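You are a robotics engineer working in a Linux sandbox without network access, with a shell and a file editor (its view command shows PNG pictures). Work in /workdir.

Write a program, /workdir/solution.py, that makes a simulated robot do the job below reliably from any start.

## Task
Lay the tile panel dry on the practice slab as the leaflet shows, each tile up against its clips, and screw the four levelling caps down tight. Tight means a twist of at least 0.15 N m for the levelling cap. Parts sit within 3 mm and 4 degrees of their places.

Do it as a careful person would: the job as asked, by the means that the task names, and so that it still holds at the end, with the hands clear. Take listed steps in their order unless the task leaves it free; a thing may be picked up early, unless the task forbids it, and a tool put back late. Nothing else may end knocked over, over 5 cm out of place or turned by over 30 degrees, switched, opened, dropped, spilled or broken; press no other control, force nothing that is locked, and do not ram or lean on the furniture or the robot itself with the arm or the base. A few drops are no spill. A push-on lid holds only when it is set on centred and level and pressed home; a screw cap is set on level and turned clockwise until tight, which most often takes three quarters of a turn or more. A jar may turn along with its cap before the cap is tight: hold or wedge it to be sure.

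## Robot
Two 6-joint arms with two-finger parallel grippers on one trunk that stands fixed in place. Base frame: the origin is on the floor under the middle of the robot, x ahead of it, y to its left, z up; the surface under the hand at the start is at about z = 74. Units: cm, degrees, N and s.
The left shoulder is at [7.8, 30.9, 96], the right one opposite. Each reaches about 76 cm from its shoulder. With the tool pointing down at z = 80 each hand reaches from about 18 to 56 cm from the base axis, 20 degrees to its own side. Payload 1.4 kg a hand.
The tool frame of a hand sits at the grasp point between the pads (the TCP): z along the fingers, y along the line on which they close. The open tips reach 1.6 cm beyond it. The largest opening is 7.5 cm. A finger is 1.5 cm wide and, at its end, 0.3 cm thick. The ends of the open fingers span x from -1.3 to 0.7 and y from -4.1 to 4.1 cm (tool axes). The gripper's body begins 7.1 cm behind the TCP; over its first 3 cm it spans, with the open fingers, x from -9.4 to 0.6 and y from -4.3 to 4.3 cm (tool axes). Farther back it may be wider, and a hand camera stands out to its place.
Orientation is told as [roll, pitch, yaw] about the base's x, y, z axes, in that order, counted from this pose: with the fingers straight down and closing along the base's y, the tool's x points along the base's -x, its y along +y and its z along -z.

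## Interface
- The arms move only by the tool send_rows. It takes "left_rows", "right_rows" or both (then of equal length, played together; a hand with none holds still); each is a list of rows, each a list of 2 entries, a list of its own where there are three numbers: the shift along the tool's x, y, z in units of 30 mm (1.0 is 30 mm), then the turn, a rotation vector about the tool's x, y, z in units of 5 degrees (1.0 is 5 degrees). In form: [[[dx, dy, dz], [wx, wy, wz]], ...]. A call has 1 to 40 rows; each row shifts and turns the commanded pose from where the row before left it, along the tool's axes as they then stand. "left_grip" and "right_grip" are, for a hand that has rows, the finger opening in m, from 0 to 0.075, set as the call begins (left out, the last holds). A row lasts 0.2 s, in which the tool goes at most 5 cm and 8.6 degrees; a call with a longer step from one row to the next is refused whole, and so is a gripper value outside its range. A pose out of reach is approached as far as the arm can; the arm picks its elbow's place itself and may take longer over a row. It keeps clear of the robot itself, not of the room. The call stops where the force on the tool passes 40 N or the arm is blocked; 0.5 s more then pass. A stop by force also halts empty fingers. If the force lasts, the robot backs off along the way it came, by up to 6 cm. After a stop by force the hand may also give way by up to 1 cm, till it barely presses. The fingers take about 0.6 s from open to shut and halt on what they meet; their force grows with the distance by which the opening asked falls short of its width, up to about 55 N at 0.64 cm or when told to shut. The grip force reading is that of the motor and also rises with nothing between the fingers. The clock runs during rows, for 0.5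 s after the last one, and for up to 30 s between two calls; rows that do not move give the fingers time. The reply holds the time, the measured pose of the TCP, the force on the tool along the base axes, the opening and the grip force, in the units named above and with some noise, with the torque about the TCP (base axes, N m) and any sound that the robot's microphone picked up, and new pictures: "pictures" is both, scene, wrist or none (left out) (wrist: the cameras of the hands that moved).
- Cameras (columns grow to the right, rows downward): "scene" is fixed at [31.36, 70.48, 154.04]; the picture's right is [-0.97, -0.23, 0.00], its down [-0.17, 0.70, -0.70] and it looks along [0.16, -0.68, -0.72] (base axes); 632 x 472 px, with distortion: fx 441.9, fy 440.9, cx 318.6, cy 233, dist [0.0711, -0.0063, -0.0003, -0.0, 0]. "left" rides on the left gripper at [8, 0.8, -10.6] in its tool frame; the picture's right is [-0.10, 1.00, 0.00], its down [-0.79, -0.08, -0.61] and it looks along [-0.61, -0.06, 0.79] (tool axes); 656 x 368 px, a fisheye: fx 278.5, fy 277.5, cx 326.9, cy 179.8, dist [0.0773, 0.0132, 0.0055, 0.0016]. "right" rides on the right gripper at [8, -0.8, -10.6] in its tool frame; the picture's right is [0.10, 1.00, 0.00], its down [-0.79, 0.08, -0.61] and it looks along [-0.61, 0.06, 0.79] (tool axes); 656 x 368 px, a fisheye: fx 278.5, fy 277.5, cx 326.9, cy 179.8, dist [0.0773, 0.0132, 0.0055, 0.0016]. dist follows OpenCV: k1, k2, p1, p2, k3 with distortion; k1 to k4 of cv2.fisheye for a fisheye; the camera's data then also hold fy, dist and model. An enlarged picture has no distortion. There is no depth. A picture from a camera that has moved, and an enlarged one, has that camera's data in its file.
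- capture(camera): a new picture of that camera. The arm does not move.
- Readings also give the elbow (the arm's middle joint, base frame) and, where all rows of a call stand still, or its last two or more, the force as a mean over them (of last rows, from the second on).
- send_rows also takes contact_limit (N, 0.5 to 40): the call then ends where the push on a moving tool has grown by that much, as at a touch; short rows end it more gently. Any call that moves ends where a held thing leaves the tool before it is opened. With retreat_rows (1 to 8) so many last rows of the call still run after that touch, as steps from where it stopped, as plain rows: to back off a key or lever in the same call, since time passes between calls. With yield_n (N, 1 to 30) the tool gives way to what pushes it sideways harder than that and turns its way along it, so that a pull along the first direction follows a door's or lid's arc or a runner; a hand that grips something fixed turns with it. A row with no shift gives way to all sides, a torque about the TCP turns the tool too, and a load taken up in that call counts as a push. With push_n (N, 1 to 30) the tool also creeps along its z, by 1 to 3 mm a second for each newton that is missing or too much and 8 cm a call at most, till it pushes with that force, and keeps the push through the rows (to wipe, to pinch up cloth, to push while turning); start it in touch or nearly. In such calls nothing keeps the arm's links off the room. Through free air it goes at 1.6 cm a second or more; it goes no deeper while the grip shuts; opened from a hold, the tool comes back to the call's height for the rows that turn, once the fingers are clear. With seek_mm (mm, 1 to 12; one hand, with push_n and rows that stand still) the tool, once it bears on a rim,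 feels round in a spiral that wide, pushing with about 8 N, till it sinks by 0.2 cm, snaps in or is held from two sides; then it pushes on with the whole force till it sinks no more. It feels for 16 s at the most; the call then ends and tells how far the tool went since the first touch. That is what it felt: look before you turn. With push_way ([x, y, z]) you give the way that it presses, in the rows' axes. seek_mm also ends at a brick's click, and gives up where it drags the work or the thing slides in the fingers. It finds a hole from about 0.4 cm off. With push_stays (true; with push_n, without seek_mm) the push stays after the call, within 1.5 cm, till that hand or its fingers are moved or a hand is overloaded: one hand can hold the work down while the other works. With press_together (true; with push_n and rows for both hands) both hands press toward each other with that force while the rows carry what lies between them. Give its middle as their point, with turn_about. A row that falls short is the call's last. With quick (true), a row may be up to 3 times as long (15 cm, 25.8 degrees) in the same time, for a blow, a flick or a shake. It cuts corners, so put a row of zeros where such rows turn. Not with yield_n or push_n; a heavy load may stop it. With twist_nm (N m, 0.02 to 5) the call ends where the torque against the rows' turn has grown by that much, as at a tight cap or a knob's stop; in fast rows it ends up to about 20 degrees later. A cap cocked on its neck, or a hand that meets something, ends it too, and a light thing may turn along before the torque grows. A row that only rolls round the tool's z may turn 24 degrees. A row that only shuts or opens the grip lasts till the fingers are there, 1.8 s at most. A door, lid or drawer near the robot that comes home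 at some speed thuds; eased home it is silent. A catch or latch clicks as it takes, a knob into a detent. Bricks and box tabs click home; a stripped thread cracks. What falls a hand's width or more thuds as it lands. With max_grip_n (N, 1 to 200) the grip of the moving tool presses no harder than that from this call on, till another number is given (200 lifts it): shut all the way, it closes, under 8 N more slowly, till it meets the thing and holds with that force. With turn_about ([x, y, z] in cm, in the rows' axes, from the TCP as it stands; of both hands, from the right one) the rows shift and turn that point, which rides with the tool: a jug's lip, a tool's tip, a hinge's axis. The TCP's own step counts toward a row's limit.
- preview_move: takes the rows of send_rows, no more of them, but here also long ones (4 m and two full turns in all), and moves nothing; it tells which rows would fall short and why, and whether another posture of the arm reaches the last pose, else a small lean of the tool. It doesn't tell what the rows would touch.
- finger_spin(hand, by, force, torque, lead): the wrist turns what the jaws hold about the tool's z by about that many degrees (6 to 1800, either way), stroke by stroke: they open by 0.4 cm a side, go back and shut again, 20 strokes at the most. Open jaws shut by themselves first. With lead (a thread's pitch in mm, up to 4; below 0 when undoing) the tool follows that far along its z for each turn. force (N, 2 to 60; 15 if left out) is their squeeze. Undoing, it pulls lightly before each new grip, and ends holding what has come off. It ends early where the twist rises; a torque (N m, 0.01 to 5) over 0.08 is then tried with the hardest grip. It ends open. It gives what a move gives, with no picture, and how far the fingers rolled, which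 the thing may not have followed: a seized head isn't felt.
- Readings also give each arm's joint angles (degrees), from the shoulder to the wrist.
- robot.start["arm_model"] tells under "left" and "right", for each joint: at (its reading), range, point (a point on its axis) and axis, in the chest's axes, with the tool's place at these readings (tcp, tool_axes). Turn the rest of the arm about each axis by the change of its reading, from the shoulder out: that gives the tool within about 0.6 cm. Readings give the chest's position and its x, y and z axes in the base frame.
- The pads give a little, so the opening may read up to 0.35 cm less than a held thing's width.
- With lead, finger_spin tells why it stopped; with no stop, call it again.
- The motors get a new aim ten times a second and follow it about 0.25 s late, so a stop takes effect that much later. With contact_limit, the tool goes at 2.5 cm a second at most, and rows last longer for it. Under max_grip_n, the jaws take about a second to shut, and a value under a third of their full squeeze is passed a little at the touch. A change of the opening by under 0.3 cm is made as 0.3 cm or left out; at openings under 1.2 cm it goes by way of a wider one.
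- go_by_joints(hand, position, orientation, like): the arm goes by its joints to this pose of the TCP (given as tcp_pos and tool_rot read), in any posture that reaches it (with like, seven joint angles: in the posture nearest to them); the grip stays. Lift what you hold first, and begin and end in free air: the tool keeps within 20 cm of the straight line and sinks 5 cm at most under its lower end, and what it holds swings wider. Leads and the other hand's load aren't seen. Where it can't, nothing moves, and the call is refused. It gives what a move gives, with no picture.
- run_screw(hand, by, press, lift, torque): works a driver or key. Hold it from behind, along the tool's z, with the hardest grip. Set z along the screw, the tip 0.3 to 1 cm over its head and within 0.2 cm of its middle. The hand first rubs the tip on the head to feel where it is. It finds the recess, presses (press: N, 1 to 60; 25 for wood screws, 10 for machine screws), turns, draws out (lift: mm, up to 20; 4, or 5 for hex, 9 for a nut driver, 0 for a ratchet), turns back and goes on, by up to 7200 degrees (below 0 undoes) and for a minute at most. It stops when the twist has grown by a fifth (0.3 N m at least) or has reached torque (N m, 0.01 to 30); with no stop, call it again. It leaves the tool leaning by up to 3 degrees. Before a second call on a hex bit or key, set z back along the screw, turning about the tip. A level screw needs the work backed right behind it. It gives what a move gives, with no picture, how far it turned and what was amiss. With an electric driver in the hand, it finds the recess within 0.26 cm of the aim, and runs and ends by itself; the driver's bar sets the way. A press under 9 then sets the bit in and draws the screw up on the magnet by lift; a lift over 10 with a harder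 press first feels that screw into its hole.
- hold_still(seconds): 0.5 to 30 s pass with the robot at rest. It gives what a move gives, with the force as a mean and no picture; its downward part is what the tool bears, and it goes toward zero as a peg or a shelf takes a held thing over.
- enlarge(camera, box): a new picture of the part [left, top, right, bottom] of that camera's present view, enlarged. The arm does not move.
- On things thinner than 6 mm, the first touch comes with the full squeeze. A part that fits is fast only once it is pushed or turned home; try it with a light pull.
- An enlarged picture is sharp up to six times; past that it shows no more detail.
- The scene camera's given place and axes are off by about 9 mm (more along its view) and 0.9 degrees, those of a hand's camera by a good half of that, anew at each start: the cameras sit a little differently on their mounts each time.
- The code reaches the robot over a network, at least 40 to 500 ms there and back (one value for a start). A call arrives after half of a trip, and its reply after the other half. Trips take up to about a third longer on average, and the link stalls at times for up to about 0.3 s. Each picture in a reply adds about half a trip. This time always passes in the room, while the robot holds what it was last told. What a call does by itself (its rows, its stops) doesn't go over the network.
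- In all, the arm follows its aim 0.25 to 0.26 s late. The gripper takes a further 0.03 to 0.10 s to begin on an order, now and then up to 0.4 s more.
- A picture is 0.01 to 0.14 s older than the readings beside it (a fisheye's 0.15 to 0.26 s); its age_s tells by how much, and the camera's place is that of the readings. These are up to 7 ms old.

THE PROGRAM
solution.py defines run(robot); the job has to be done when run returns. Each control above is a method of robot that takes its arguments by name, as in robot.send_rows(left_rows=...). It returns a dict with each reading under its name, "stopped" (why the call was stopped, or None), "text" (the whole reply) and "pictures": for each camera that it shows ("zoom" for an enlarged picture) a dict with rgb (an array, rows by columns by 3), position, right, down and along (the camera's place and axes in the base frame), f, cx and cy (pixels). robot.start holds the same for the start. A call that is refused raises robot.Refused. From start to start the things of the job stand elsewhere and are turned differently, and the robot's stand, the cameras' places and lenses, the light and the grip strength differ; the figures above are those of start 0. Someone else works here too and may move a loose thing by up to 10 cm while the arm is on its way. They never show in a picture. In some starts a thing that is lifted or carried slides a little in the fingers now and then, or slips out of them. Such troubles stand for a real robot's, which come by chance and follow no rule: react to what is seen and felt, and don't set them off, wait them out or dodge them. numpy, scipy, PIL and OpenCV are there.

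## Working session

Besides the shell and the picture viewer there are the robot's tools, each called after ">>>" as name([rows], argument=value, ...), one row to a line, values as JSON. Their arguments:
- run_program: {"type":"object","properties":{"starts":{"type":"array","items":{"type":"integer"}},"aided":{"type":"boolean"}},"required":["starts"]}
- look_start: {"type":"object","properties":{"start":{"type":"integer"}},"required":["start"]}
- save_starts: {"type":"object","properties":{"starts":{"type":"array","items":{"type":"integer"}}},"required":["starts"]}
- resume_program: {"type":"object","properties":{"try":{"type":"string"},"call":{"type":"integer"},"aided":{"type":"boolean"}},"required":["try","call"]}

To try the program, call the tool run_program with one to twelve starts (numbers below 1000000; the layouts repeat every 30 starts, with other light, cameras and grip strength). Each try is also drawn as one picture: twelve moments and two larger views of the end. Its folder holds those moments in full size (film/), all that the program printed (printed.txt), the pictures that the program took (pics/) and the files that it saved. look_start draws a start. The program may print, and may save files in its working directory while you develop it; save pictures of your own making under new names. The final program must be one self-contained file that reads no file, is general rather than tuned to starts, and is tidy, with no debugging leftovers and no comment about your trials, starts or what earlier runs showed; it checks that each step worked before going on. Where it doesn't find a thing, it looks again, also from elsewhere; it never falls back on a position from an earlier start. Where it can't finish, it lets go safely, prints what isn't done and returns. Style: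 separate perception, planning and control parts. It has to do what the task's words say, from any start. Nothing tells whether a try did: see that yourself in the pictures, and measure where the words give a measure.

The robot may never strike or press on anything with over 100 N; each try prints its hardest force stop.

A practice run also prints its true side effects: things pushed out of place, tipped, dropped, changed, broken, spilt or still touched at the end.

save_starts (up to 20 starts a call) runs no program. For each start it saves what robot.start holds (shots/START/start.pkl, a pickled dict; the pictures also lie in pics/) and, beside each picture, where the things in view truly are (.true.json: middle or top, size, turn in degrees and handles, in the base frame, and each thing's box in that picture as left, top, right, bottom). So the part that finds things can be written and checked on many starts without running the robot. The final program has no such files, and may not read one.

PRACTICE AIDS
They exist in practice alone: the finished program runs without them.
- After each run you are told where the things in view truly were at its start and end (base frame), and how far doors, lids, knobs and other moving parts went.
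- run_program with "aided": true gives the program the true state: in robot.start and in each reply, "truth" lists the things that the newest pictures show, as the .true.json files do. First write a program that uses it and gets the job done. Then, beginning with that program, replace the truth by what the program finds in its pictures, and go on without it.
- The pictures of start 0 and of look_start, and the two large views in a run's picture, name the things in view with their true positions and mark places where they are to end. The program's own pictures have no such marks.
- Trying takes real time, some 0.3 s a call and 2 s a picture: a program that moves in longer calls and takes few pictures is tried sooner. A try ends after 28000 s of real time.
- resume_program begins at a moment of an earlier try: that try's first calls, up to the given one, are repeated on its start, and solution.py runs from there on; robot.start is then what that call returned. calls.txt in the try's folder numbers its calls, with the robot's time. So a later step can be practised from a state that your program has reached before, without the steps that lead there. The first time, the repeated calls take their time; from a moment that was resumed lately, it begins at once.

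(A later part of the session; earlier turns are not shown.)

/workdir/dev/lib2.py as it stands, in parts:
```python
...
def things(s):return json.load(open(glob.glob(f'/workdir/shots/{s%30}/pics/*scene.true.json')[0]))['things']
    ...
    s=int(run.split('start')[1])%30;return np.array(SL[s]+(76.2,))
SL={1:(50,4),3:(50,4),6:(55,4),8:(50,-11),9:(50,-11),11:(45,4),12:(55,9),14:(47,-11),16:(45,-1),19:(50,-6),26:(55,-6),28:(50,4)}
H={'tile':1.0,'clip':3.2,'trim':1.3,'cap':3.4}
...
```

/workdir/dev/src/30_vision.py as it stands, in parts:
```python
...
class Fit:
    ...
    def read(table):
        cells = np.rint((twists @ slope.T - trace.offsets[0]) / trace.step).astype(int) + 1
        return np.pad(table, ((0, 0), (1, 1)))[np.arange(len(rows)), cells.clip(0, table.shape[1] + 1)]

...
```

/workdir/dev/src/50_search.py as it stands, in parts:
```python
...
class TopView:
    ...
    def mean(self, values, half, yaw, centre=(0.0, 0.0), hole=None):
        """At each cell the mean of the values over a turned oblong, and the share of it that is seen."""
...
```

```bash
cd /workdir/dev; cat > t53.py <<'E'
import pickle,numpy as np
np.set_printoptions(precision=1,suppress=True,linewidth=190)
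R=pickle.load(open('/tmp/srcha.pkl','rb'))+pickle.load(open('/tmp/srchb.pkl','rb'))
for k in sorted({r[2] for r in R}):
    S=[r for r in R if r[2]==k];good=[r for r in S if r[6]<1.0];bad=[r for r in S if r[6]>3]
    print(k,len(good),len(bad),'good',np.percentile([r[3] for r in good],(5,10,25,50)).round(2).tolist(),'time',np.mean([r[9] for r in S]).round(1),'bad>.6',sum(r[3]>.6 for r in bad),'>.7',sum(r[3]>.7 for r in bad))
    for r in sorted(bad,key=lambda r:-r[3])[:9]:print('   bad',r[0],r[1],'%.2f'%r[3],r[4],'lean %.0f d %.1f range %.0f unrest %.2f'%(r[5],r[6],r[8],r[10]))
    w=[r for r in S if r[6]<3 and r[3]>.6 and (r[6]>.8 or abs(min(r[5],180-r[5])-min(r[7],180-r[7]))>9)]
    print('  wrong pose',len(w),'of',sum(r[6]<3 and r[3]>.6 for r in S))
    for r in sorted(w,key=lambda r:-r[3])[:8]:print('   off',r[0],r[1],'%.2f'%r[3],r[4],'lean %.0f true %.0f d %.1f range %.0f unrest %.2f'%(r[5],r[7],r[6],r[8],r[10]))
print([(r[1],round(r[3],2),round(r[5]),round(r[6],1)) for r in R if r[0]==19 and r[2]=='green tile' and r[6]<3 and r[7]>30])
print([(r[1],round(r[3],2),round(r[5]),round(r[6],1)) for r in R if r[0]==6 and r[2]=='edge trim' and r[6]<3 and r[7]>30])
E
python3 t53.py
```

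```text
black tile 17 1091 good [-0.0, -0.0, 0.0, 0.81] time 2.0 bad>.6 47 >.7 19
   bad 3 39 0.83 [  1.7 -19.3   1.1] lean 52 d 20.0 range 32 unrest 0.07
   bad 9 98 0.77 [-14.  -36.4  -1.7] lean 1 d 3.1 range 27 unrest 0.00
   bad 16 339 0.76 [ 19.7 -20.1  -0.5] lean 24 d 28.1 range 32 unrest 0.11
   bad 26 21 0.76 [-2.4 16.5  1.4] lean 69 d 49.2 range 35 unrest 0.20
   bad 9 67 0.76 [-13.9 -36.4  -1.7] lean 1 d 3.0 range 26 unrest 0.00
   bad 19 67 0.76 [-19.8 -34.3  -1.6] lean 1 d 3.6 range 33 unrest 0.00
   bad 11 37 0.76 [ -0.6 -16.1   0.1] lean 68 d 19.8 range 28 unrest 0.20
   bad 16 450 0.76 [-13.1   4.4   0.8] lean 41 d 13.9 range 14 unrest 0.15
   bad 1 480 0.76 [-12.6   1.7   0.2] lean 51 d 12.7 range 16 unrest 0.10
  wrong pose 17 of 27
   off 26 263 0.88 [-10.  -32.9  -1.8] lean 0 true 0 d 1.7 range 29 unrest 0.00
   off 3 285 0.87 [-12.8 -34.4  -1.3] lean 7 true 0 d 2.2 range 44 unrest 0.00
   off 6 45 0.87 [-10.  -32.3  -1.6] lean 0 true 0 d 1.3 range 32 unrest 0.00
   off 14 41 0.86 [-14.7 -32.7  -1.3] lean 0 true 0 d 2.5 range 30 unrest 0.00
   off 9 33 0.85 [-11.8 -32.2  -0.5] lean 26 true 0 d 2.5 range 41 unrest 0.04
   off 14 43 0.84 [-14.9 -33.1  -1.2] lean 7 true 0 d 2.3 range 30 unrest 0.00
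   off 11 43 0.84 [-12.1 -32.   -1.5] lean 0 true 0 d 1.2 range 31 unrest 0.00
   off 9 43 0.83 [-11.2 -35.1  -1.5] lean 5 true 0 d 1.2 range 33 unrest 0.00
edge trim 81 340 good [-0.0, 0.0, 0.84, 0.95] time 1.4 bad>.6 20 >.7 11
   bad 14 41 0.94 [  6.4 -32.6  -1.5] lean 0 d 3.5 range 42 unrest 0.00
   bad 1 41 0.82 [  9.2 -28.9  -0.4] lean 0 d 4.3 range 44 unrest 0.00
   bad 11 41 0.82 [  4.7 -29.4  -0.4] lean 0 d 3.6 range 41 unrest 0.00
   bad 14 35 0.81 [ 13.9 -41.8  -1.6] lean 110 d 4.1 range 50 unrest 0.04
   bad 19 35 0.80 [  5.9 -36.9  -1. ] lean 0 d 5.7 range 42 unrest 0.01
   bad 9 98 0.80 [ 10.8 -30.5  -0.4] lean 0 d 3.8 range 15 unrest 0.00
   bad 9 67 0.78 [ 10.8 -30.8  -0.3] lean 0 d 3.5 range 16 unrest 0.00
   bad 1 41 0.76 [  6.3 -29.8  -0.5] lean 90 d 3.4 range 42 unrest 0.04
   bad 26 35 0.76 [  6.5 -36.1  -0.3] lean 0 d 4.1 range 41 unrest 0.00
  wrong pose 48 of 104
   off 26 43 1.00 [  7.9 -32.   -1.5] lean 0 true 0 d 1.9 range 43 unrest 0.00
   off 14 43 1.00 [  5.1 -32.6  -0.3] lean 0 true 0 d 2.0 range 40 unrest 0.00
   off 11 35 0.99 [  6.2 -35.   -1.5] lean 0 true 0 d 2.9 range 41 unrest 0.00
   off 14 35 0.99 [  5.1 -32.5  -0.3] lean 0 true 0 d 2.0 range 38 unrest 0.00
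   off 11 41 0.99 [  5.7 -33.1  -1.5] lean 0 true 0 d 1.7 range 42 unrest 0.00
   off 1 41 0.99 [ 10.9 -33.3  -1.5] lean 0 true 0 d 1.9 range 45 unrest 0.00
   off 19 41 0.99 [  6.2 -31.3  -1.5] lean 0 true 0 d 1.8 range 42 unrest 0.00
   off 19 27 0.99 [ 11.7 -32.2  -1.5] lean 0 true 0 d 2.0 range 39 unrest 0.00
green tile 160 125 good [0.36, 0.69, 0.82, 0.89] time 0.9 bad>.6 4 >.7 3
   bad 16 79 0.87 [-7.9 41.2 -1. ] lean 14 d 3.1 range 30 unrest 0.07
   bad 26 134 0.82 [-13.2  19.8   0.6] lean 31 d 4.2 range 41 unrest 0.04
   bad 19 467 0.72 [-9.  37.9  1.6] lean 25 d 3.5 range 30 unrest 0.22
   bad 26 132 0.68 [-10.9  27.5  -1.6] lean 0 d 4.8 range 41 unrest 0.00
   bad 19 486 0.58 [-9.8 21.1  1.4] lean 68 d 4.2 range 27 unrest 0.04
   bad 19 548 0.55 [-6.6 -6.   1.9] lean 22 d 4.7 range 35 unrest 0.05
   bad 16 649 0.51 [ 2.8 12.7  1. ] lean 3 d 3.3 range 13 unrest 0.01
   bad 26 1102 0.51 [  2.8 -14.8   2.5] lean 0 d 5.5 range 34 unrest 0.08
   bad 26 132 0.50 [ -7.8 -23.2  -1.5] lean 8 d 3.2 range 30 unrest 0.02
  wrong pose 29 of 173
   off 14 27 0.98 [-9.  23.4 -0.4] lean 1 true 0 d 2.0 range 39 unrest 0.00
   off 16 21 0.95 [ 3.4 32.2 -1.7] lean 0 true 0 d 1.8 range 40 unrest 0.00
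   off 14 21 0.95 [ 4.3 31.5 -0.6] lean 1 true 0 d 2.5 range 40 unrest 0.00
   off 3 285 0.91 [-13.  -25.6  -1. ] lean 6 true 0 d 1.4 range 37 unrest 0.00
   off 14 43 0.90 [-15.1 -22.7  -0.5] lean 0 true 0 d 2.0 range 29 unrest 0.00
   off 19 465 0.89 [-7.8 18.3  1. ] lean 49 true 44 d 1.4 range 22 unrest 0.04
   off 14 19 0.88 [ 4.3 31.4 -0.6] lean 1 true 0 d 2.5 range 40 unrest 0.00
   off 14 41 0.87 [-15.2 -22.8  -0.3] lean 1 true 0 d 1.9 range 32 unrest 0.00
white tile 115 1803 good [0.73, 0.8, 0.85, 0.92] time 3.6 bad>.6 461 >.7 236
   bad 14 33 0.98 [-15.3 -32.9  -0.5] lean 0 d 10.9 range 41 unrest 0.00
   bad 19 33 0.94 [-17.3 -32.3  -0.5] lean 0 d 7.9 range 41 unrest 0.00
   bad 11 33 0.93 [-12.8 -32.2  -0.7] lean 0 d 10.8 range 41 unrest 0.00
   bad 26 1161 0.92 [20.8 -7.9 -0.3] lean 35 d 17.3 range 33 unrest 0.04
   bad 26 1161 0.92 [20.8 -7.9 -0.3] lean 35 d 17.3 range 33 unrest 0.04
   bad 11 327 0.91 [ 19.4 -21.   -0.1] lean 28 d 22.2 range 26 unrest 0.04
   bad 16 688 0.91 [ 18.7 -21.8   0.1] lean 27 d 21.9 range 27 unrest 0.04
   bad 14 33 0.91 [ 15.7 -26.    0. ] lean 34 d 33.6 range 44 unrest 0.04
   bad 9 49 0.90 [ 19.9 -11.6  -0.2] lean 41 d 39.0 range 43 unrest 0.04
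  wrong pose 62 of 172
   off 19 463 1.00 [ 3.  25.  -1.6] lean 1 true 0 d 1.8 range 39 unrest 0.00
   off 14 21 0.96 [ 3.7 23.5 -0.5] lean 0 true 0 d 1.9 range 39 unrest 0.00
   off 19 479 0.96 [ 2.5 25.  -1.2] lean 1 true 0 d 1.3 range 31 unrest 0.01
   off 19 640 0.95 [ 3.5 23.5 -1.5] lean 1 true 0 d 1.6 range 39 unrest 0.00
   off 14 19 0.95 [ 3.9 39.5 -0.5] lean 0 true 0 d 2.0 range 39 unrest 0.00
   off 3 19 0.93 [-11.4  31.7  -1.5] lean 0 true 0 d 1.2 range 32 unrest 0.00
   off 26 19 0.93 [-10.1  31.7  -1.6] lean 0 true 0 d 1.3 range 32 unrest 0.00
   off 19 475 0.93 [ 3.2 25.3 -1.6] lean 0 true 0 d 2.0 range 46 unrest 0.00
[(461, np.float64(0.14), 3, 1.1), (463, np.float64(0.09), 10, 2.5), (465, np.float64(0.89), 49, 1.4), (467, np.float64(0.84), 48, 1.8), (471, np.float64(0.14), 0, 1.4), (483, np.float64(0.68), 53, 0.4), (486, np.float64(0.59), 25, 0.6), (486, np.float64(0.33), 42, 2.5), (486, np.float64(0.42), 13, 1.4), (513, np.float64(0.56), 7, 1.6), (548, np.float64(0.81), 46, 0.3), (596, np.float64(0.64), 50, 0.8), (600, np.float64(0.8), 50, 0.4), (602, np.float64(0.87), 49, 1.5), (604, np.float64(0.02), 3, 0.8), (606, np.float64(0.79), 54, 0.4), (627, np.float64(0.77), 47, 0.9), (629, np.float64(0.15), 1, 1.3), (631, np.float64(0.83), 52, 0.7), (636, np.float64(0.06), 7, 0.5), (640, np.float64(0.45), 37, 1.6), (646, np.float64(0.33), 0, 2.6), (654, np.float64(0.79), 20, 0.6), (695, np.float64(0.27), 4, 1.7), (768, np.float64(0.3), 2, 0.6), (770, np.float64(0.28), 0, 1.7)]
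[(39, np.float64(0.82), 1, 0.0), (41, np.float64(0.88), 0, 0.4), (45, np.float64(0.44), 0, 2.1)]
```

```bash
cd /workdir/dev; sed -i 's/14:(47,-11)/14:(45,-11)/' lib2.py; cat > t54.py <<'E'
import pickle,numpy as np
np.set_printoptions(precision=1,suppress=True,linewidth=190)
R=pickle.load(open('/tmp/srcha.pkl','rb'))+pickle.load(open('/tmp/srchb.pkl','rb'))
for k in ('white tile','black tile'):
  for lo,hi in((0,16),(16,180)):
    bad=[r for r in R if r[2]==k and r[6]>4.5 and r[4][0]<14.5 and r[3]>.6 and r[8]<36 and lo<=r[5]<hi]
    print(k,lo,len(bad),sum(r[3]>.7 for r in bad),sum(r[3]>.8 for r in bad))
    for r in sorted(bad,key=lambda r:-r[3])[:10]:print('   bad',r[0],r[1],'%.2f'%r[3],r[4],'lean %.0f d %.1f range %.0f unrest %.2f'%(r[5],r[6],r[8],r[10]))
print(len({r[:2] for r in R}))
E
python3 t54.py; python3 - <<'E'
exec(open('/workdir/dev/lib2.py').read())
for s in range(30):
    try:print(s,[(t['name'][:5]+t['name'][-4:],t['tilt']) for t in things(s) if t['tilt']>3],end='; ')
    except Exception as e:print(s,'-',end='; ')
E
```

```text
white tile 0 60 25 3
   bad 14 33 0.88 [-15.4 -24.2  -0.9] lean 8 d 19.5 range 34 unrest 0.00
   bad 19 388 0.84 [-0.1  1.   1.8] lean 6 d 5.7 range 23 unrest 0.00
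   bad 1 1084 0.81 [-22.8 -19.7  -0.2] lean 1 d 24.6 range 28 unrest 0.00
   bad 19 33 0.80 [-12.4 -24.8  -1. ] lean 9 d 16.5 range 34 unrest 0.04
   bad 3 1068 0.79 [-9.1 11.7  0.5] lean 2 d 9.2 range 29 unrest 0.01
   bad 3 1087 0.78 [ 8.7 12.5  0. ] lean 1 d 8.9 range 22 unrest 0.02
   bad 11 33 0.78 [-12.2 -24.5  -0.5] lean 10 d 18.5 range 34 unrest 0.09
   bad 19 764 0.76 [  8.1 -12.4   0.7] lean 4 d 8.4 range 21 unrest 0.01
   bad 26 1210 0.76 [-9.1 11.3  0.3] lean 0 d 8.9 range 34 unrest 0.01
   bad 3 1083 0.76 [-9.1 11.5  0.3] lean 1 d 9.1 range 34 unrest 0.01
white tile 16 120 44 2
   bad 26 30 0.81 [ 7.4 -4.8  2.8] lean 67 d 29.5 range 20 unrest 0.05
   bad 3 33 0.80 [-13.7 -23.8   0.2] lean 52 d 20.8 range 33 unrest 0.04
   bad 26 488 0.80 [0.7 1.6 2.2] lean 20 d 5.2 range 23 unrest 0.11
   bad 1 152 0.80 [7.8 9.  2.5] lean 71 d 15.3 range 18 unrest 0.04
   bad 11 39 0.78 [  1.3 -18.5   0.1] lean 51 d 29.3 range 33 unrest 0.12
   bad 19 124 0.76 [  6.7 -12.3   2.6] lean 58 d 36.8 range 28 unrest 0.05
   bad 19 124 0.76 [  6.7 -12.3   2.6] lean 58 d 36.8 range 28 unrest 0.04
   bad 19 428 0.76 [ 10.4 -11.6   0.2] lean 38 d 10.5 range 17 unrest 0.08
   bad 11 275 0.76 [-8.1 12.6  2.6] lean 78 d 8.2 range 18 unrest 0.04
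   bad 16 30 0.76 [ 7.9 -3.   2.1] lean 68 d 27.8 range 22 unrest 0.05
black tile 0 2 0 0
   bad 19 636 0.64 [-25.7 -13.7  -0.4] lean 0 d 29.1 range 36 unrest 0.00
   bad 19 604 0.60 [-25.7 -13.6  -0.2] lean 4 d 29.1 range 36 unrest 0.00
black tile 16 25 13 1
   bad 3 39 0.83 [  1.7 -19.3   1.1] lean 52 d 20.0 range 32 unrest 0.07
   bad 26 21 0.76 [-2.4 16.5  1.4] lean 69 d 49.2 range 35 unrest 0.20
   bad 11 37 0.76 [ -0.6 -16.1   0.1] lean 68 d 19.8 range 28 unrest 0.20
   bad 16 450 0.76 [-13.1   4.4   0.8] lean 41 d 13.9 range 14 unrest 0.15
   bad 1 480 0.76 [-12.6   1.7   0.2] lean 51 d 12.7 range 16 unrest 0.10
   bad 11 39 0.75 [  2.  -18.9   0.6] lean 52 d 19.5 range 33 unrest 0.10
   bad 11 39 0.75 [  2.  -18.9   0.6] lean 52 d 19.5 range 33 unrest 0.07
   bad 26 669 0.75 [-12.2  -1.6  -0.2] lean 52 d 12.5 range 16 unrest 0.11
   bad 11 436 0.72 [-13.    0.2   0.9] lean 40 d 12.9 range 13 unrest 0.20
   bad 16 521 0.72 [-13.4   8.    0.7] lean 47 d 15.6 range 21 unrest 0.05
354
0 []; 1 []; 2 []; 3 [('whitetile', 12)]; 4 []; 5 []; 6 [('whitetile', 12), ('edge trim', 90)]; 7 []; 8 []; 9 []; 10 []; 11 [('greentile', 19)]; 12 []; 13 []; 14 [('levelclip', 39)]; 15 []; 16 [('whitetile', 12)]; 17 []; 18 [('levelclip', 25)]; 19 [('levelclip', 34)]; 20 [('levelclip', 30)]; 21 []; 22 []; 23 []; 24 []; 25 [('whitetile', 13)]; 26 [('whitetile', 18), ('levelclip', 35)]; 27 []; 28 [('levelclip', 31)]; 29 [('levelclip', 27)]; 
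```

```bash
cd /workdir/runs; sed -n 271,285p 016_start19/log.txt | cut -c1-150; grep -n -B8 -A3 "#495 STOPPED" 016_start11/log.txt | cut -c1-170; cd ../dev; python3 - <<'E'
exec(open('/workdir/dev/lib2.py').read())
for run,n in (('014_start24',0),):
    print(open(f'/workdir/runs/{run}/printed.txt').read()[-1500:][:900])
E
```

```text
#532 the green tile in the near row at y = 10: left [-9.6 18.6  0.6] yaw-0 t-12 r-24 cost 4.8 lean 24
   at 1 [-0.03  0.4   0.94  0.22  0.7   0.78]
   width 5.49 5.0
-- #537 t 954 real 1726 cpu 109
#540 the green tile in the near row at y = 10: left [-10.2  18.6   0.6] yaw-0 t28 r-24 cost 5.5 lean 24
   at 1 [ 0.92 -0.22  0.95 -0.82 -2.64  0.17]
   width 5.49 5.0
-- #545 t 968 real 1761 cpu 110
#548 the green tile in the near row at y = 10: left [-10.1  18.6   0.6] yaw-0 t19 r-24 cost 6.1 lean 24
   at 1 [ 0.4   0.03  0.92 -0.65 -0.78  0.33]
   width 5.49 5.0
-- #553 t 982 real 1793 cpu 111
#557 the green tile in the near row at y = 10: left [-10.3  18.6   0.5] yaw-0 t35 r-24 cost 6.6 lean 24
   at 1 [ 0.9  -0.44  0.81 -1.33 -2.25 -0.05]
   width 5.49 5.0
260-   seen [-0.09 -0.22  0.05  0.86  0.32 -0.12]
261-   #477 inspect None [0.97] [-0.83 -0.17  0.18  1.64  0.42  0.12] sd [0.01 0.03 0.07 0.4  0.74 0.12] False True
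262-  #477 push 0.84 ('left', '[-9.9  9.4  1.9] yaw-0 t27 r0', np.float64(0.7))
263-   at 0 [-0.08 -0.12  0.05 -0.25  0.03 -0.25]
264-   pushed 1.0 [-0.1   0.15 -0.01  0.33 -0.    0.06]
265-   #488 inspect None [0.71] [-0.07 -0.02  0.1  -0.15 -0.41 -0.14] sd [0.05 0.01 0.04 0.32 0.22 0.41] True True
266-   #491 inspect -80 [0.71 0.91] [ 0.06 -0.03  0.08 -0.23 -0.34 -0.17] sd [0.01 0.02 0.03 0.25 0.28 0.11] True True
267--- #491 t 781 real 1443 cpu 72
268:#495 STOPPED in serve: out of reach
269--- #498 t 796 real 1460 cpu 72
270-#500 STOPPED in serve: out of reach
271--- #503 t 802 real 1466 cpu 72
 8.1 -2.7  0. ] 2.62
   #51 h -0.06 sq 10 twist 0.05 [0.22 0.67 0.12 0.5  0.32 2.25] [ 9.5 -3.  -0.1] 2.64
Traceback (most recent call last):
  File "solution.py", line 2526, in run
    REC=_Rec(robot);_run(REC)
                    ~~~~^^^^^
  File "solution.py", line 2473, in run
    print('tight',hands.screw(stroke,foot,place.error(part)[2]))
                  ~~~~~~~~~~~^^^^^^^^^^^^^^^^^^^^^^^^^^^^^^^^^^
  File "solution.py", line 2283, in screw
    arm.glide(tools[1:], 1.9, 0.0 if idle else stroke.opening, (-UP * SCREW_FORCE * bool(idle), point), squeeze)
    ~~~~~~~~~^^^^^^^^^^^^^^^^^^^^^^^^^^^^^^^^^^^^^^^^^^^^^^^^^^^^^^^^^^^^^^^^^^^^^^^^^^^^^^^^^^^^^^^^^^^^^^^^^^^
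```

```bash
cd /workdir/dev; ls; wc -l src/*; cat mk.sh; cat ed.py
```

```text
an1.py
an2.py
an3.py
an4.py
an5.py
an6.py
an7.py
ba.py
base0.py
cal.pkl
cal2.pkl
cal3.pkl
ds.py
ds2.py
dump.py
ed.py
eng0.py
exp
fing.pkl
kin0.py
lib.py
lib2.py
lin.pkl
mk.sh
mkcal.py
mock.py
montage.py
p1.py
p2.py
p3.py
p4.py
rec.py
src
src_bak_1227a
src_bak_1227b
t1.py
t10.py
t11.py
t12.py
t13.py
t14.py
t15.py
t16.py
t17.py
t18.py
t19.py
t2.py
t20.py
t21.py
t22.py
t23.py
t3.py
t30.py
t31.py
t32.py
t33.py
t34.py
t35.py
t4.py
t40.py
t41.py
t42.py
t43.py
t44.py
t45.py
t46.py
t47.py
t48.py
t49.py
t5.py
t50.py
t51.py
t52.py
t53.py
t54.py
t6.py
t7.py
t8.py
t9.py
t_cal.py
t_cal2.py
t_kin.py
t_slab.py
tp.py
tr.py
tri.py
truth.py
tx.py
view
vw.py
    13 src/00_head.py
   204 src/10_geometry.py
   149 src/20_things.py
   280 src/30_vision.py
   144 src/40_arm_model.py
   138 src/50_search.py
   298 src/55_scene.py
   124 src/60_room.py
   208 src/62_grips.py
   197 src/64_routes.py
    89 src/66_pushes.py
   266 src/70_arm.py
   126 src/80_skills.py
   261 src/82_hands.py
   201 src/90_job.py
  2698 total
#!/bin/bash
# mk.sh [experiment.py] : builds solution.py with recorder; "final" builds the clean one
cd /workdir/dev
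if [ "$1" = final ]; then cat src/*.py | grep -v '# DEV$' > ../solution.py
else cat src/*.py $1 rec.py > ../solution.py; fi
python3 -m py_compile ../solution.py && wc -l ../solution.py
def sub(f,a,b,c=1):
    f='/workdir/dev/src/'+f+('' if f.endswith('.py') else '.py');s=open(f).read();assert a in s,(f,a);open(f,'w').write(s.replace(a,b,c))
def between(f,a,b,new):
    f='/workdir/dev/src/'+f+('' if f.endswith('.py') else '.py');s=open(f).read();i=s.index(a);j=s.index(b,i+1) if b else len(s);open(f,'w').write(s[:i]+new+s[j:])
```

```bash
cd /workdir/dev; cat src/00_head* src/10_geometry* src/20_things*
```

```text
"""Lays a dry tile panel on the practice slab and screws its levelling caps tight."""

import contextlib
import functools
import itertools
import math
from dataclasses import dataclass

import cv2
import numpy as np
from scipy import linalg, ndimage
from scipy.spatial import ConvexHull
from scipy.spatial.transform import Rotation


# =============================================================================
# Geometry: poses are 4 x 4 matrices, lengths are in cm, angles in degrees
# =============================================================================

X_AXIS, Y_AXIS, UP = np.eye(3)
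FINGERS_DOWN = np.diag([-1.0, 1.0, -1.0])


def unit(v):
    v = np.asarray(v, float)
    return v / np.maximum(np.linalg.norm(v, axis=-1, keepdims=True), 1e-12)


def norm(v):
    return float(np.linalg.norm(v))


def columns(rows):
    return tuple(np.array(column) for column in zip(*rows))


def lowest_at(values):
    """The index of the least value of an array."""
    return np.unravel_index(values.argmin(), values.shape)


def turn(vector):
    """Rotation matrix of a rotation vector."""
    return cv2.Rodrigues(np.radians(np.asarray(vector, float)))[0]


def turn_vector(rotation):
    return np.degrees(Rotation.from_matrix(rotation).as_rotvec())


def turn_between(a, b):
    """The shortest rotation vector that takes direction a to direction b."""
    axis = np.cross(a, b)
    return unit(axis) * math.degrees(math.atan2(norm(axis), np.dot(a, b)))


def pose(position=(0, 0, 0), rotation=None):
    result = np.eye(4)
    result[:3, 3] = position
    if rotation is not None:
        result[:3, :3] = rotation
    return result


def flat_pose(position, yaw=0.0):
    return pose(position, turn(UP * yaw))


def inverse(p):
    return pose(-p[:3, :3].T @ p[:3, 3], p[:3, :3].T)


def apply(p, points):
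    return np.asarray(points, float) @ p[:3, :3].T + p[:3, 3]


def shifted(poses, shift):
    result = np.array(poses)
    result[..., :3, 3] += shift
    return result


def turned_about(p, vector, centre):
    rotation = turn(vector)
    return pose(centre + rotation @ (p[:3, 3] - centre), rotation @ p[:3, :3])


def moved(p, twist):
    """The pose shifted by twist[:3] and turned about its origin by twist[3:], in outer axes."""
    return pose(p[:3, 3] + twist[:3], turn(twist[3:]) @ p[:3, :3])


def twist_between(a, b):
    """The twist that moves pose a to pose b."""
    return np.concatenate([b[:3, 3] - a[:3, 3], turn_vector(b[:3, :3] @ a[:3, :3].T)])


def yaw_of(p):
    return math.degrees(math.atan2(p[1, 0], p[0, 0]))


def lean_of(p):
    return math.degrees(math.acos(min(1.0, max(-1.0, p[2, 2]))))


def wrap(angle, period=360.0):
    return (angle + period / 2) % period - period / 2


def tool_rotation(yaw, tilt=0.0, roll=0.0):
    """Fingers down, tilted forward about their closing line, rolled sideways, then yawed."""
    return turn(UP * yaw) @ turn(X_AXIS * roll) @ turn(Y_AXIS * -tilt) @ FINGERS_DOWN


def spread_of(shifts, turns, axes=np.eye(3)):
    """Covariance of a twist, from its standard deviations along the given axes."""
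    sigmas = np.concatenate([np.broadcast_to(shifts, 3), np.broadcast_to(turns, 3)])
    root = np.kron(np.eye(2), axes) * sigmas
    return root @ root.T


def spread_at(spread, lever):
    """A twist's spread, told for a point that lies at a lever's end."""
    carry = np.eye(6)
    carry[:3, 3:] = np.radians(np.cross(np.eye(3), lever).T)
    return carry @ spread @ carry.T


def derivative(function, x, step=1e-3):
    """Jacobian, as twists, of a function that gives a pose."""
    at_x = function(x)
    return np.stack([twist_between(at_x, function(x + step * e)) for e in np.eye(len(x))], 1) / step


class Solid:
    """A convex solid: its corners, its face planes and the edges between its faces."""

    def __init__(self, corners):
        self.corners = np.asarray(corners, float)
        hull = ConvexHull(self.corners)
        self.planes = np.unique(hull.equations.round(6), axis=0)
        self.triangles = list(zip(self.corners[hull.simplices], hull.equations[:, :3]))
        self.edges = []
        for i, neighbours in enumerate(hull.neighbors):
            for k, j in enumerate(neighbours):
                one, other = hull.equations[i, :3], hull.equations[j, :3]
                if i < j and one @ other < 0.9995:
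                    a, b = self.corners[np.delete(hull.simplices[i], k)]
                    self.edges.append((a, b, one, other))

    def crossed(self, start, ends, margin=0.0):
        """Which straight stretches from one start pass through the solid, grown by the margin."""
        at_start = self.planes[:, :3] @ start + self.planes[:, 3] - margin
        change = (ends - start) @ self.planes[:, :3].T
        change[np.abs(change) < 1e-9] = 1e-9
        share = -at_start / change
        enter = np.where(change < 0, share, 0.0).max(axis=-1)
        leave = np.where(change > 0, share, 1.0).min(axis=-1)
        return np.maximum(enter, 0.0) < np.minimum(leave, 1.0)

    def distance(self, points):
        """How far points lie outside the solid, along its face normals."""
        return (points @ self.planes[:, :3].T + self.planes[:, 3]).max(axis=-1)


def oblong(half_x, half_y, z, centre=(0.0, 0.0)):
    return [(centre[0] + i * half_x, centre[1] + j * half_y, z)
            for i, j in ((-1, -1), (1, -1), (1, 1), (-1, 1))]


def block(half_x, half_y, low, high, centre=(0.0, 0.0)):
    return Solid(oblong(half_x, half_y, low, centre) + oblong(half_x, half_y, high, centre))


def ring(radius, z, count=24):
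    angles = np.arange(count) * 2 * np.pi / count
    return [(radius * np.cos(a), radius * np.sin(a), z) for a in angles]


class Shape:
    """A thing as convex solids, with points along the edges by which pictures show it.

    Each point has the direction of its edge and the normals of the two faces that meet there.
    Where lines are given, each by its ends and its outward direction, they stand for the edges.
    Marks are edges within the outline, such as the rim of a hole, each with the number of its solid.
    """

    def __init__(self, solids, spacing, lines=(), marks=(), most_points=100):
        self.solids = solids
        self.corners = np.concatenate([solid.corners for solid in solids])
        self.centre = (self.corners.min(axis=0) + self.corners.max(axis=0)) / 2
        self.radius = np.linalg.norm(self.corners - self.centre, axis=1).max()
        edges = ([(a, b, outward, outward, -1) for a, b, outward in lines]
                 or [edge + (i,) for i, solid in enumerate(solids) for edge in solid.edges])
        rows = []
        for marked, (a, b, one, other, owner) in [(False, edge) for edge in edges] + [(True, mark) for mark in marks]:
            count = min(max(1, round(norm(b - a) / spacing)), most_points)
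            for share in (np.arange(count) + 0.5) / count:
                rows.append((a + share * (b - a), unit(b - a), one, other, owner, marked))
        self.points, self.along, self.one, self.other, self.owner, self.marked = columns(rows)

    def skin(self):
        """Points strewn over the surface, and its normals there."""
        triangles, normals = columns(pair for solid in self.solids for pair in solid.triangles)
        areas = np.linalg.norm(np.cross(triangles[:, 1] - triangles[:, 0], triangles[:, 2] - triangles[:, 0]), axis=1)
        random = np.random.default_rng(0)
        chosen = random.choice(len(areas), 300, p=areas / areas.sum())
        points = np.einsum("ni,nij->nj", random.dirichlet((1, 1, 1), len(chosen)), triangles[chosen])
        outside = self.distance(points + 0.05 * normals[chosen]) > 0
        return points[outside], normals[chosen][outside]

    def distance(self, points):
        return np.min([solid.distance(points) for solid in self.solids], axis=0)

    def hides(self, eye, points, margin):
        return np.any([solid.crossed(eye, points, margin) for solid in self.solids], axis=0)


# =============================================================================
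# The things of the job. The work frame lies on the middle of the slab's top, with x across the
# slab away from the robot and y along it. A part's frame lies in the middle of its underside.
# =============================================================================

SLAB_HALF = (11.54, 17.555)
TABLE_Z, BOARD_Z = -2.2, -1.0
SLAB_Z_IN_BASE = 76.2
ROW_PITCH, TILE_PITCH = 5.36, 10.36
POCKET_HALF, POCKET_DEPTH = (1.553, 1.849), 0.2
GROOVE_HALF, GROOVE_DEPTH, GROOVE_Y = (7.925, 0.534), 0.3, 15.996
POCKETS = [(i * ROW_PITCH / 2, j * TILE_PITCH / 2) for i in (1, -1) for j in (1, -1)]
GROOVES = [(0.0, GROOVE_Y), (0.0, -GROOVE_Y)]
TILE_THICKNESS, STRAP_TOP, CAP_HEIGHT = 1.0, 3.12, 3.4
THREAD_LENGTH, THREAD_PITCH = 1.25, 0.3


def over_slab(points, margin=0.0):
    return (np.abs(points[..., :2]) < np.add(SLAB_HALF, margin)).all(axis=-1)


def rim(centre, half, around_hollow):
    """The four lines round an oblong on the slab's top, each with the direction off that top."""
    corners = np.array(oblong(*half, 0.0, centre))
    sides = zip(corners, np.roll(corners, -1, axis=0))
    return [(a, b, unit(np.cross(UP, b - a)) * (1 if around_hollow else -1)) for a, b in sides]


def slab_shape():
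    lines = rim((0.0, 0.0), SLAB_HALF, False)
    lines += [line for centre in POCKETS for line in rim(centre, POCKET_HALF, True)]
    lines += [line for centre in GROOVES for line in rim(centre, GROOVE_HALF, True)]
    return Shape([block(*SLAB_HALF, TABLE_Z, 0.0)], 0.5, lines)


def clip_shape():
    strap = Solid(oblong(0.145, 0.73, 0.19) + oblong(0.145, 0.73, 2.86) + oblong(0.04, 0.52, STRAP_TOP))
    rib = Solid(oblong(1.31, 0.14, 0.19) + oblong(1.31, 0.14, 0.62) + oblong(1.31, 0.02, 0.8))
    return Shape([block(1.5, 1.8, 0.0, 0.17), strap, rib], 0.3)


def loop(corners, facing, outward, solid):
    """Marks round a face; the faces next to it look outward, or inward round a hole."""
    corners = np.array(corners)
    return [(a, b, facing, unit(unit(np.cross(b - a, UP)) * outward + facing * (outward < 0)), solid)
            for a, b in zip(corners, np.roll(corners, -1, axis=0))]


def cap_shape():
    flange = Solid(ring(1.88, 0.0) + ring(1.88, 0.49) + ring(1.31, 1.08))
    body = Solid(ring(1.32, 1.08) + ring(1.32, CAP_HEIGHT))
    marks = (loop(ring(0.77, CAP_HEIGHT, 12), UP, -1, 1) + loop(ring(0.8, 0.35, 12), -UP, -1, 0)
             + loop(ring(1.88, 0.49), UP, 1, 0))
    return Shape([flange, body], 0.4, marks=marks)


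def tile_shape():
    solid = Solid(oblong(2.37, 4.87, 0.0) + oblong(2.5, 5.0, 0.13) + oblong(2.5, 5.0, 0.92) + oblong(2.42, 4.92, 1.0))
    return Shape([solid], 0.5, marks=loop(oblong(2.47, 4.97, 0.97), UP, 1, 0))


def trim_shape():
    solid = Solid(oblong(7.765, 0.415, 0.0) + oblong(7.85, 0.5, 0.085) + oblong(7.85, 0.5, 1.25) + oblong(7.85, 0.45, 1.3))
    return Shape([solid], 0.17, most_points=32)


@dataclass(eq=False)
class Kind:
    """A kind of thing. Its colours are blobs in the space of log(r/g), log(b/g) and the log of
    the brightness, all against the slab's grey: each is a middle and three widths.
    growth tells by how many pixels its outline usually looks too wide."""
    name: str
    sort: str
    shape: Shape
    colours: list
    growth: float = 0.0

    def glare(self):
        """The blobs on the way from its colour to white, where a face mirrors a light."""
        middle = np.array(self.colours[0][0])
        widths = (0.045, 0.06, 0.2) + np.abs(middle) * (0.08, 0.08, 0.0)
        return [(middle + share * ((0.0, 0.0, 0.2) - middle), widths) for share in (0.25, 0.5, 0.75, 1.0)]


TILE_SHAPE = tile_shape()
SLAB = Kind("slab", "slab", slab_shape(), [((0, 0, -0.1), (0.12, 0.12, 0.45))])
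WHITE = Kind("white tile", "tile", TILE_SHAPE, [((0.0, 0.015, 0.13), (0.04, 0.07, 0.15)),
                                                ((0.07, -0.1, -0.35), (0.035, 0.05, 0.2))])
GREEN = Kind("green tile", "tile", TILE_SHAPE, [((-0.33, -0.12, -0.7), (0.08, 0.06, 0.35)),
                                                ((-0.16, -0.05, -0.25), (0.04, 0.04, 0.15))], -0.8)
BLACK = Kind("black tile", "tile", TILE_SHAPE, [((0.01, 0.01, -0.85), (0.035, 0.05, 0.25))], -0.35)
TRIM = Kind("edge trim", "trim", trim_shape(),
            [((0.2, -0.6, -0.35), (0.04, 0.07, 0.3)), ((0.38, -0.9, -0.8), (0.06, 0.15, 0.3))])
CLIP = Kind("levelling clip", "clip", clip_shape(), [((0.24, -1.55, -0.55), (0.06, 0.3, 0.4)),
                                                    ((0.1, -0.95, -0.15), (0.05, 0.15, 0.25))])
CAP = Kind("levelling cap", "cap", cap_shape(), [((1.1, -0.17, -0.95), (0.17, 0.13, 0.4)),
                                                ((1.0, -0.1, -1.9), (0.17, 0.13, 0.3))])
STOCK = {CLIP: 4, CAP: 4, GREEN: 4, WHITE: 4, BLACK: 1, TRIM: 2}


@dataclass(eq=False)
class Part:
    kind: Kind
    pose: np.ndarray
    spread: np.ndarray = None
    credit: float = 0.0
    placed: bool = False

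    @property
    def centre(self):
        return apply(self.pose, self.kind.shape.centre)

    def distance(self, points):
        return self.kind.shape.distance(apply(inverse(self.pose), points))


# A finger in the tool frame, with y counted outward from its pad. Its sections, from the tip on,
# are z, least x, greatest x and thickness; its outline is the one that the hand's camera sees.
FINGER_TIP = 1.46
FINGER_SECTIONS = [(FINGER_TIP, -0.6, 0.6, 0.28), (-1.4, -3.1, 0.6, 0.76), (-4.0, -6.0, 0.6, 1.9),
                   (-4.7, -9.4, 0.6, 2.2), (-6.6, -9.4, 0.6, 2.5)]
FINGER_OUTLINE = [(-3.98, 0.148, -2.53), (-1.86, 0.004, -0.15), (-0.557, 0.0, 1.297), (-0.228, 0.003, 1.336),
                  (0.488, 0.006, 1.342), (0.598, 0.234, 1.339), (0.567, 0.311, 1.155), (0.581, 0.759, -1.403),
                  (0.603, 1.46, -3.12)]
WIDEST_OPENING = 7.5


@functools.lru_cache(maxsize=64)
def hand_shape(opening):
    """The gripper with its fingers that far open, in the tool frame."""
    def corners(side, z, least, greatest, thickness):
        return [(x, side * (opening / 2 + y), z) for x in (least, greatest) for y in (0, thickness)]

    fingers = [Solid(corners(side, *a) + corners(side, *b))
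               for side in (1, -1) for a, b in zip(FINGER_SECTIONS, FINGER_SECTIONS[1:])]
    return Shape(fingers + [block(5.1, 4.3, -10.1, -6.1, (-4.4, 0.0))], 0.4)


def open_fingers(opening):
    lines = []
    for side in (1, -1):
        points = (np.array(FINGER_OUTLINE) + Y_AXIS * opening / 2) * (1, side, 1)
        outward = [-side * Y_AXIS] * 4 + [UP] + [side * Y_AXIS] * 3
        lines += zip(points, points[1:], outward)
    shape = Shape([block(2.0, opening / 2, -3.0, 1.4)], 0.15, lines)
    return Kind("fingers", "hand", shape, [((0, 0, -1.5), (0.2, 0.2, 0.5))])
```

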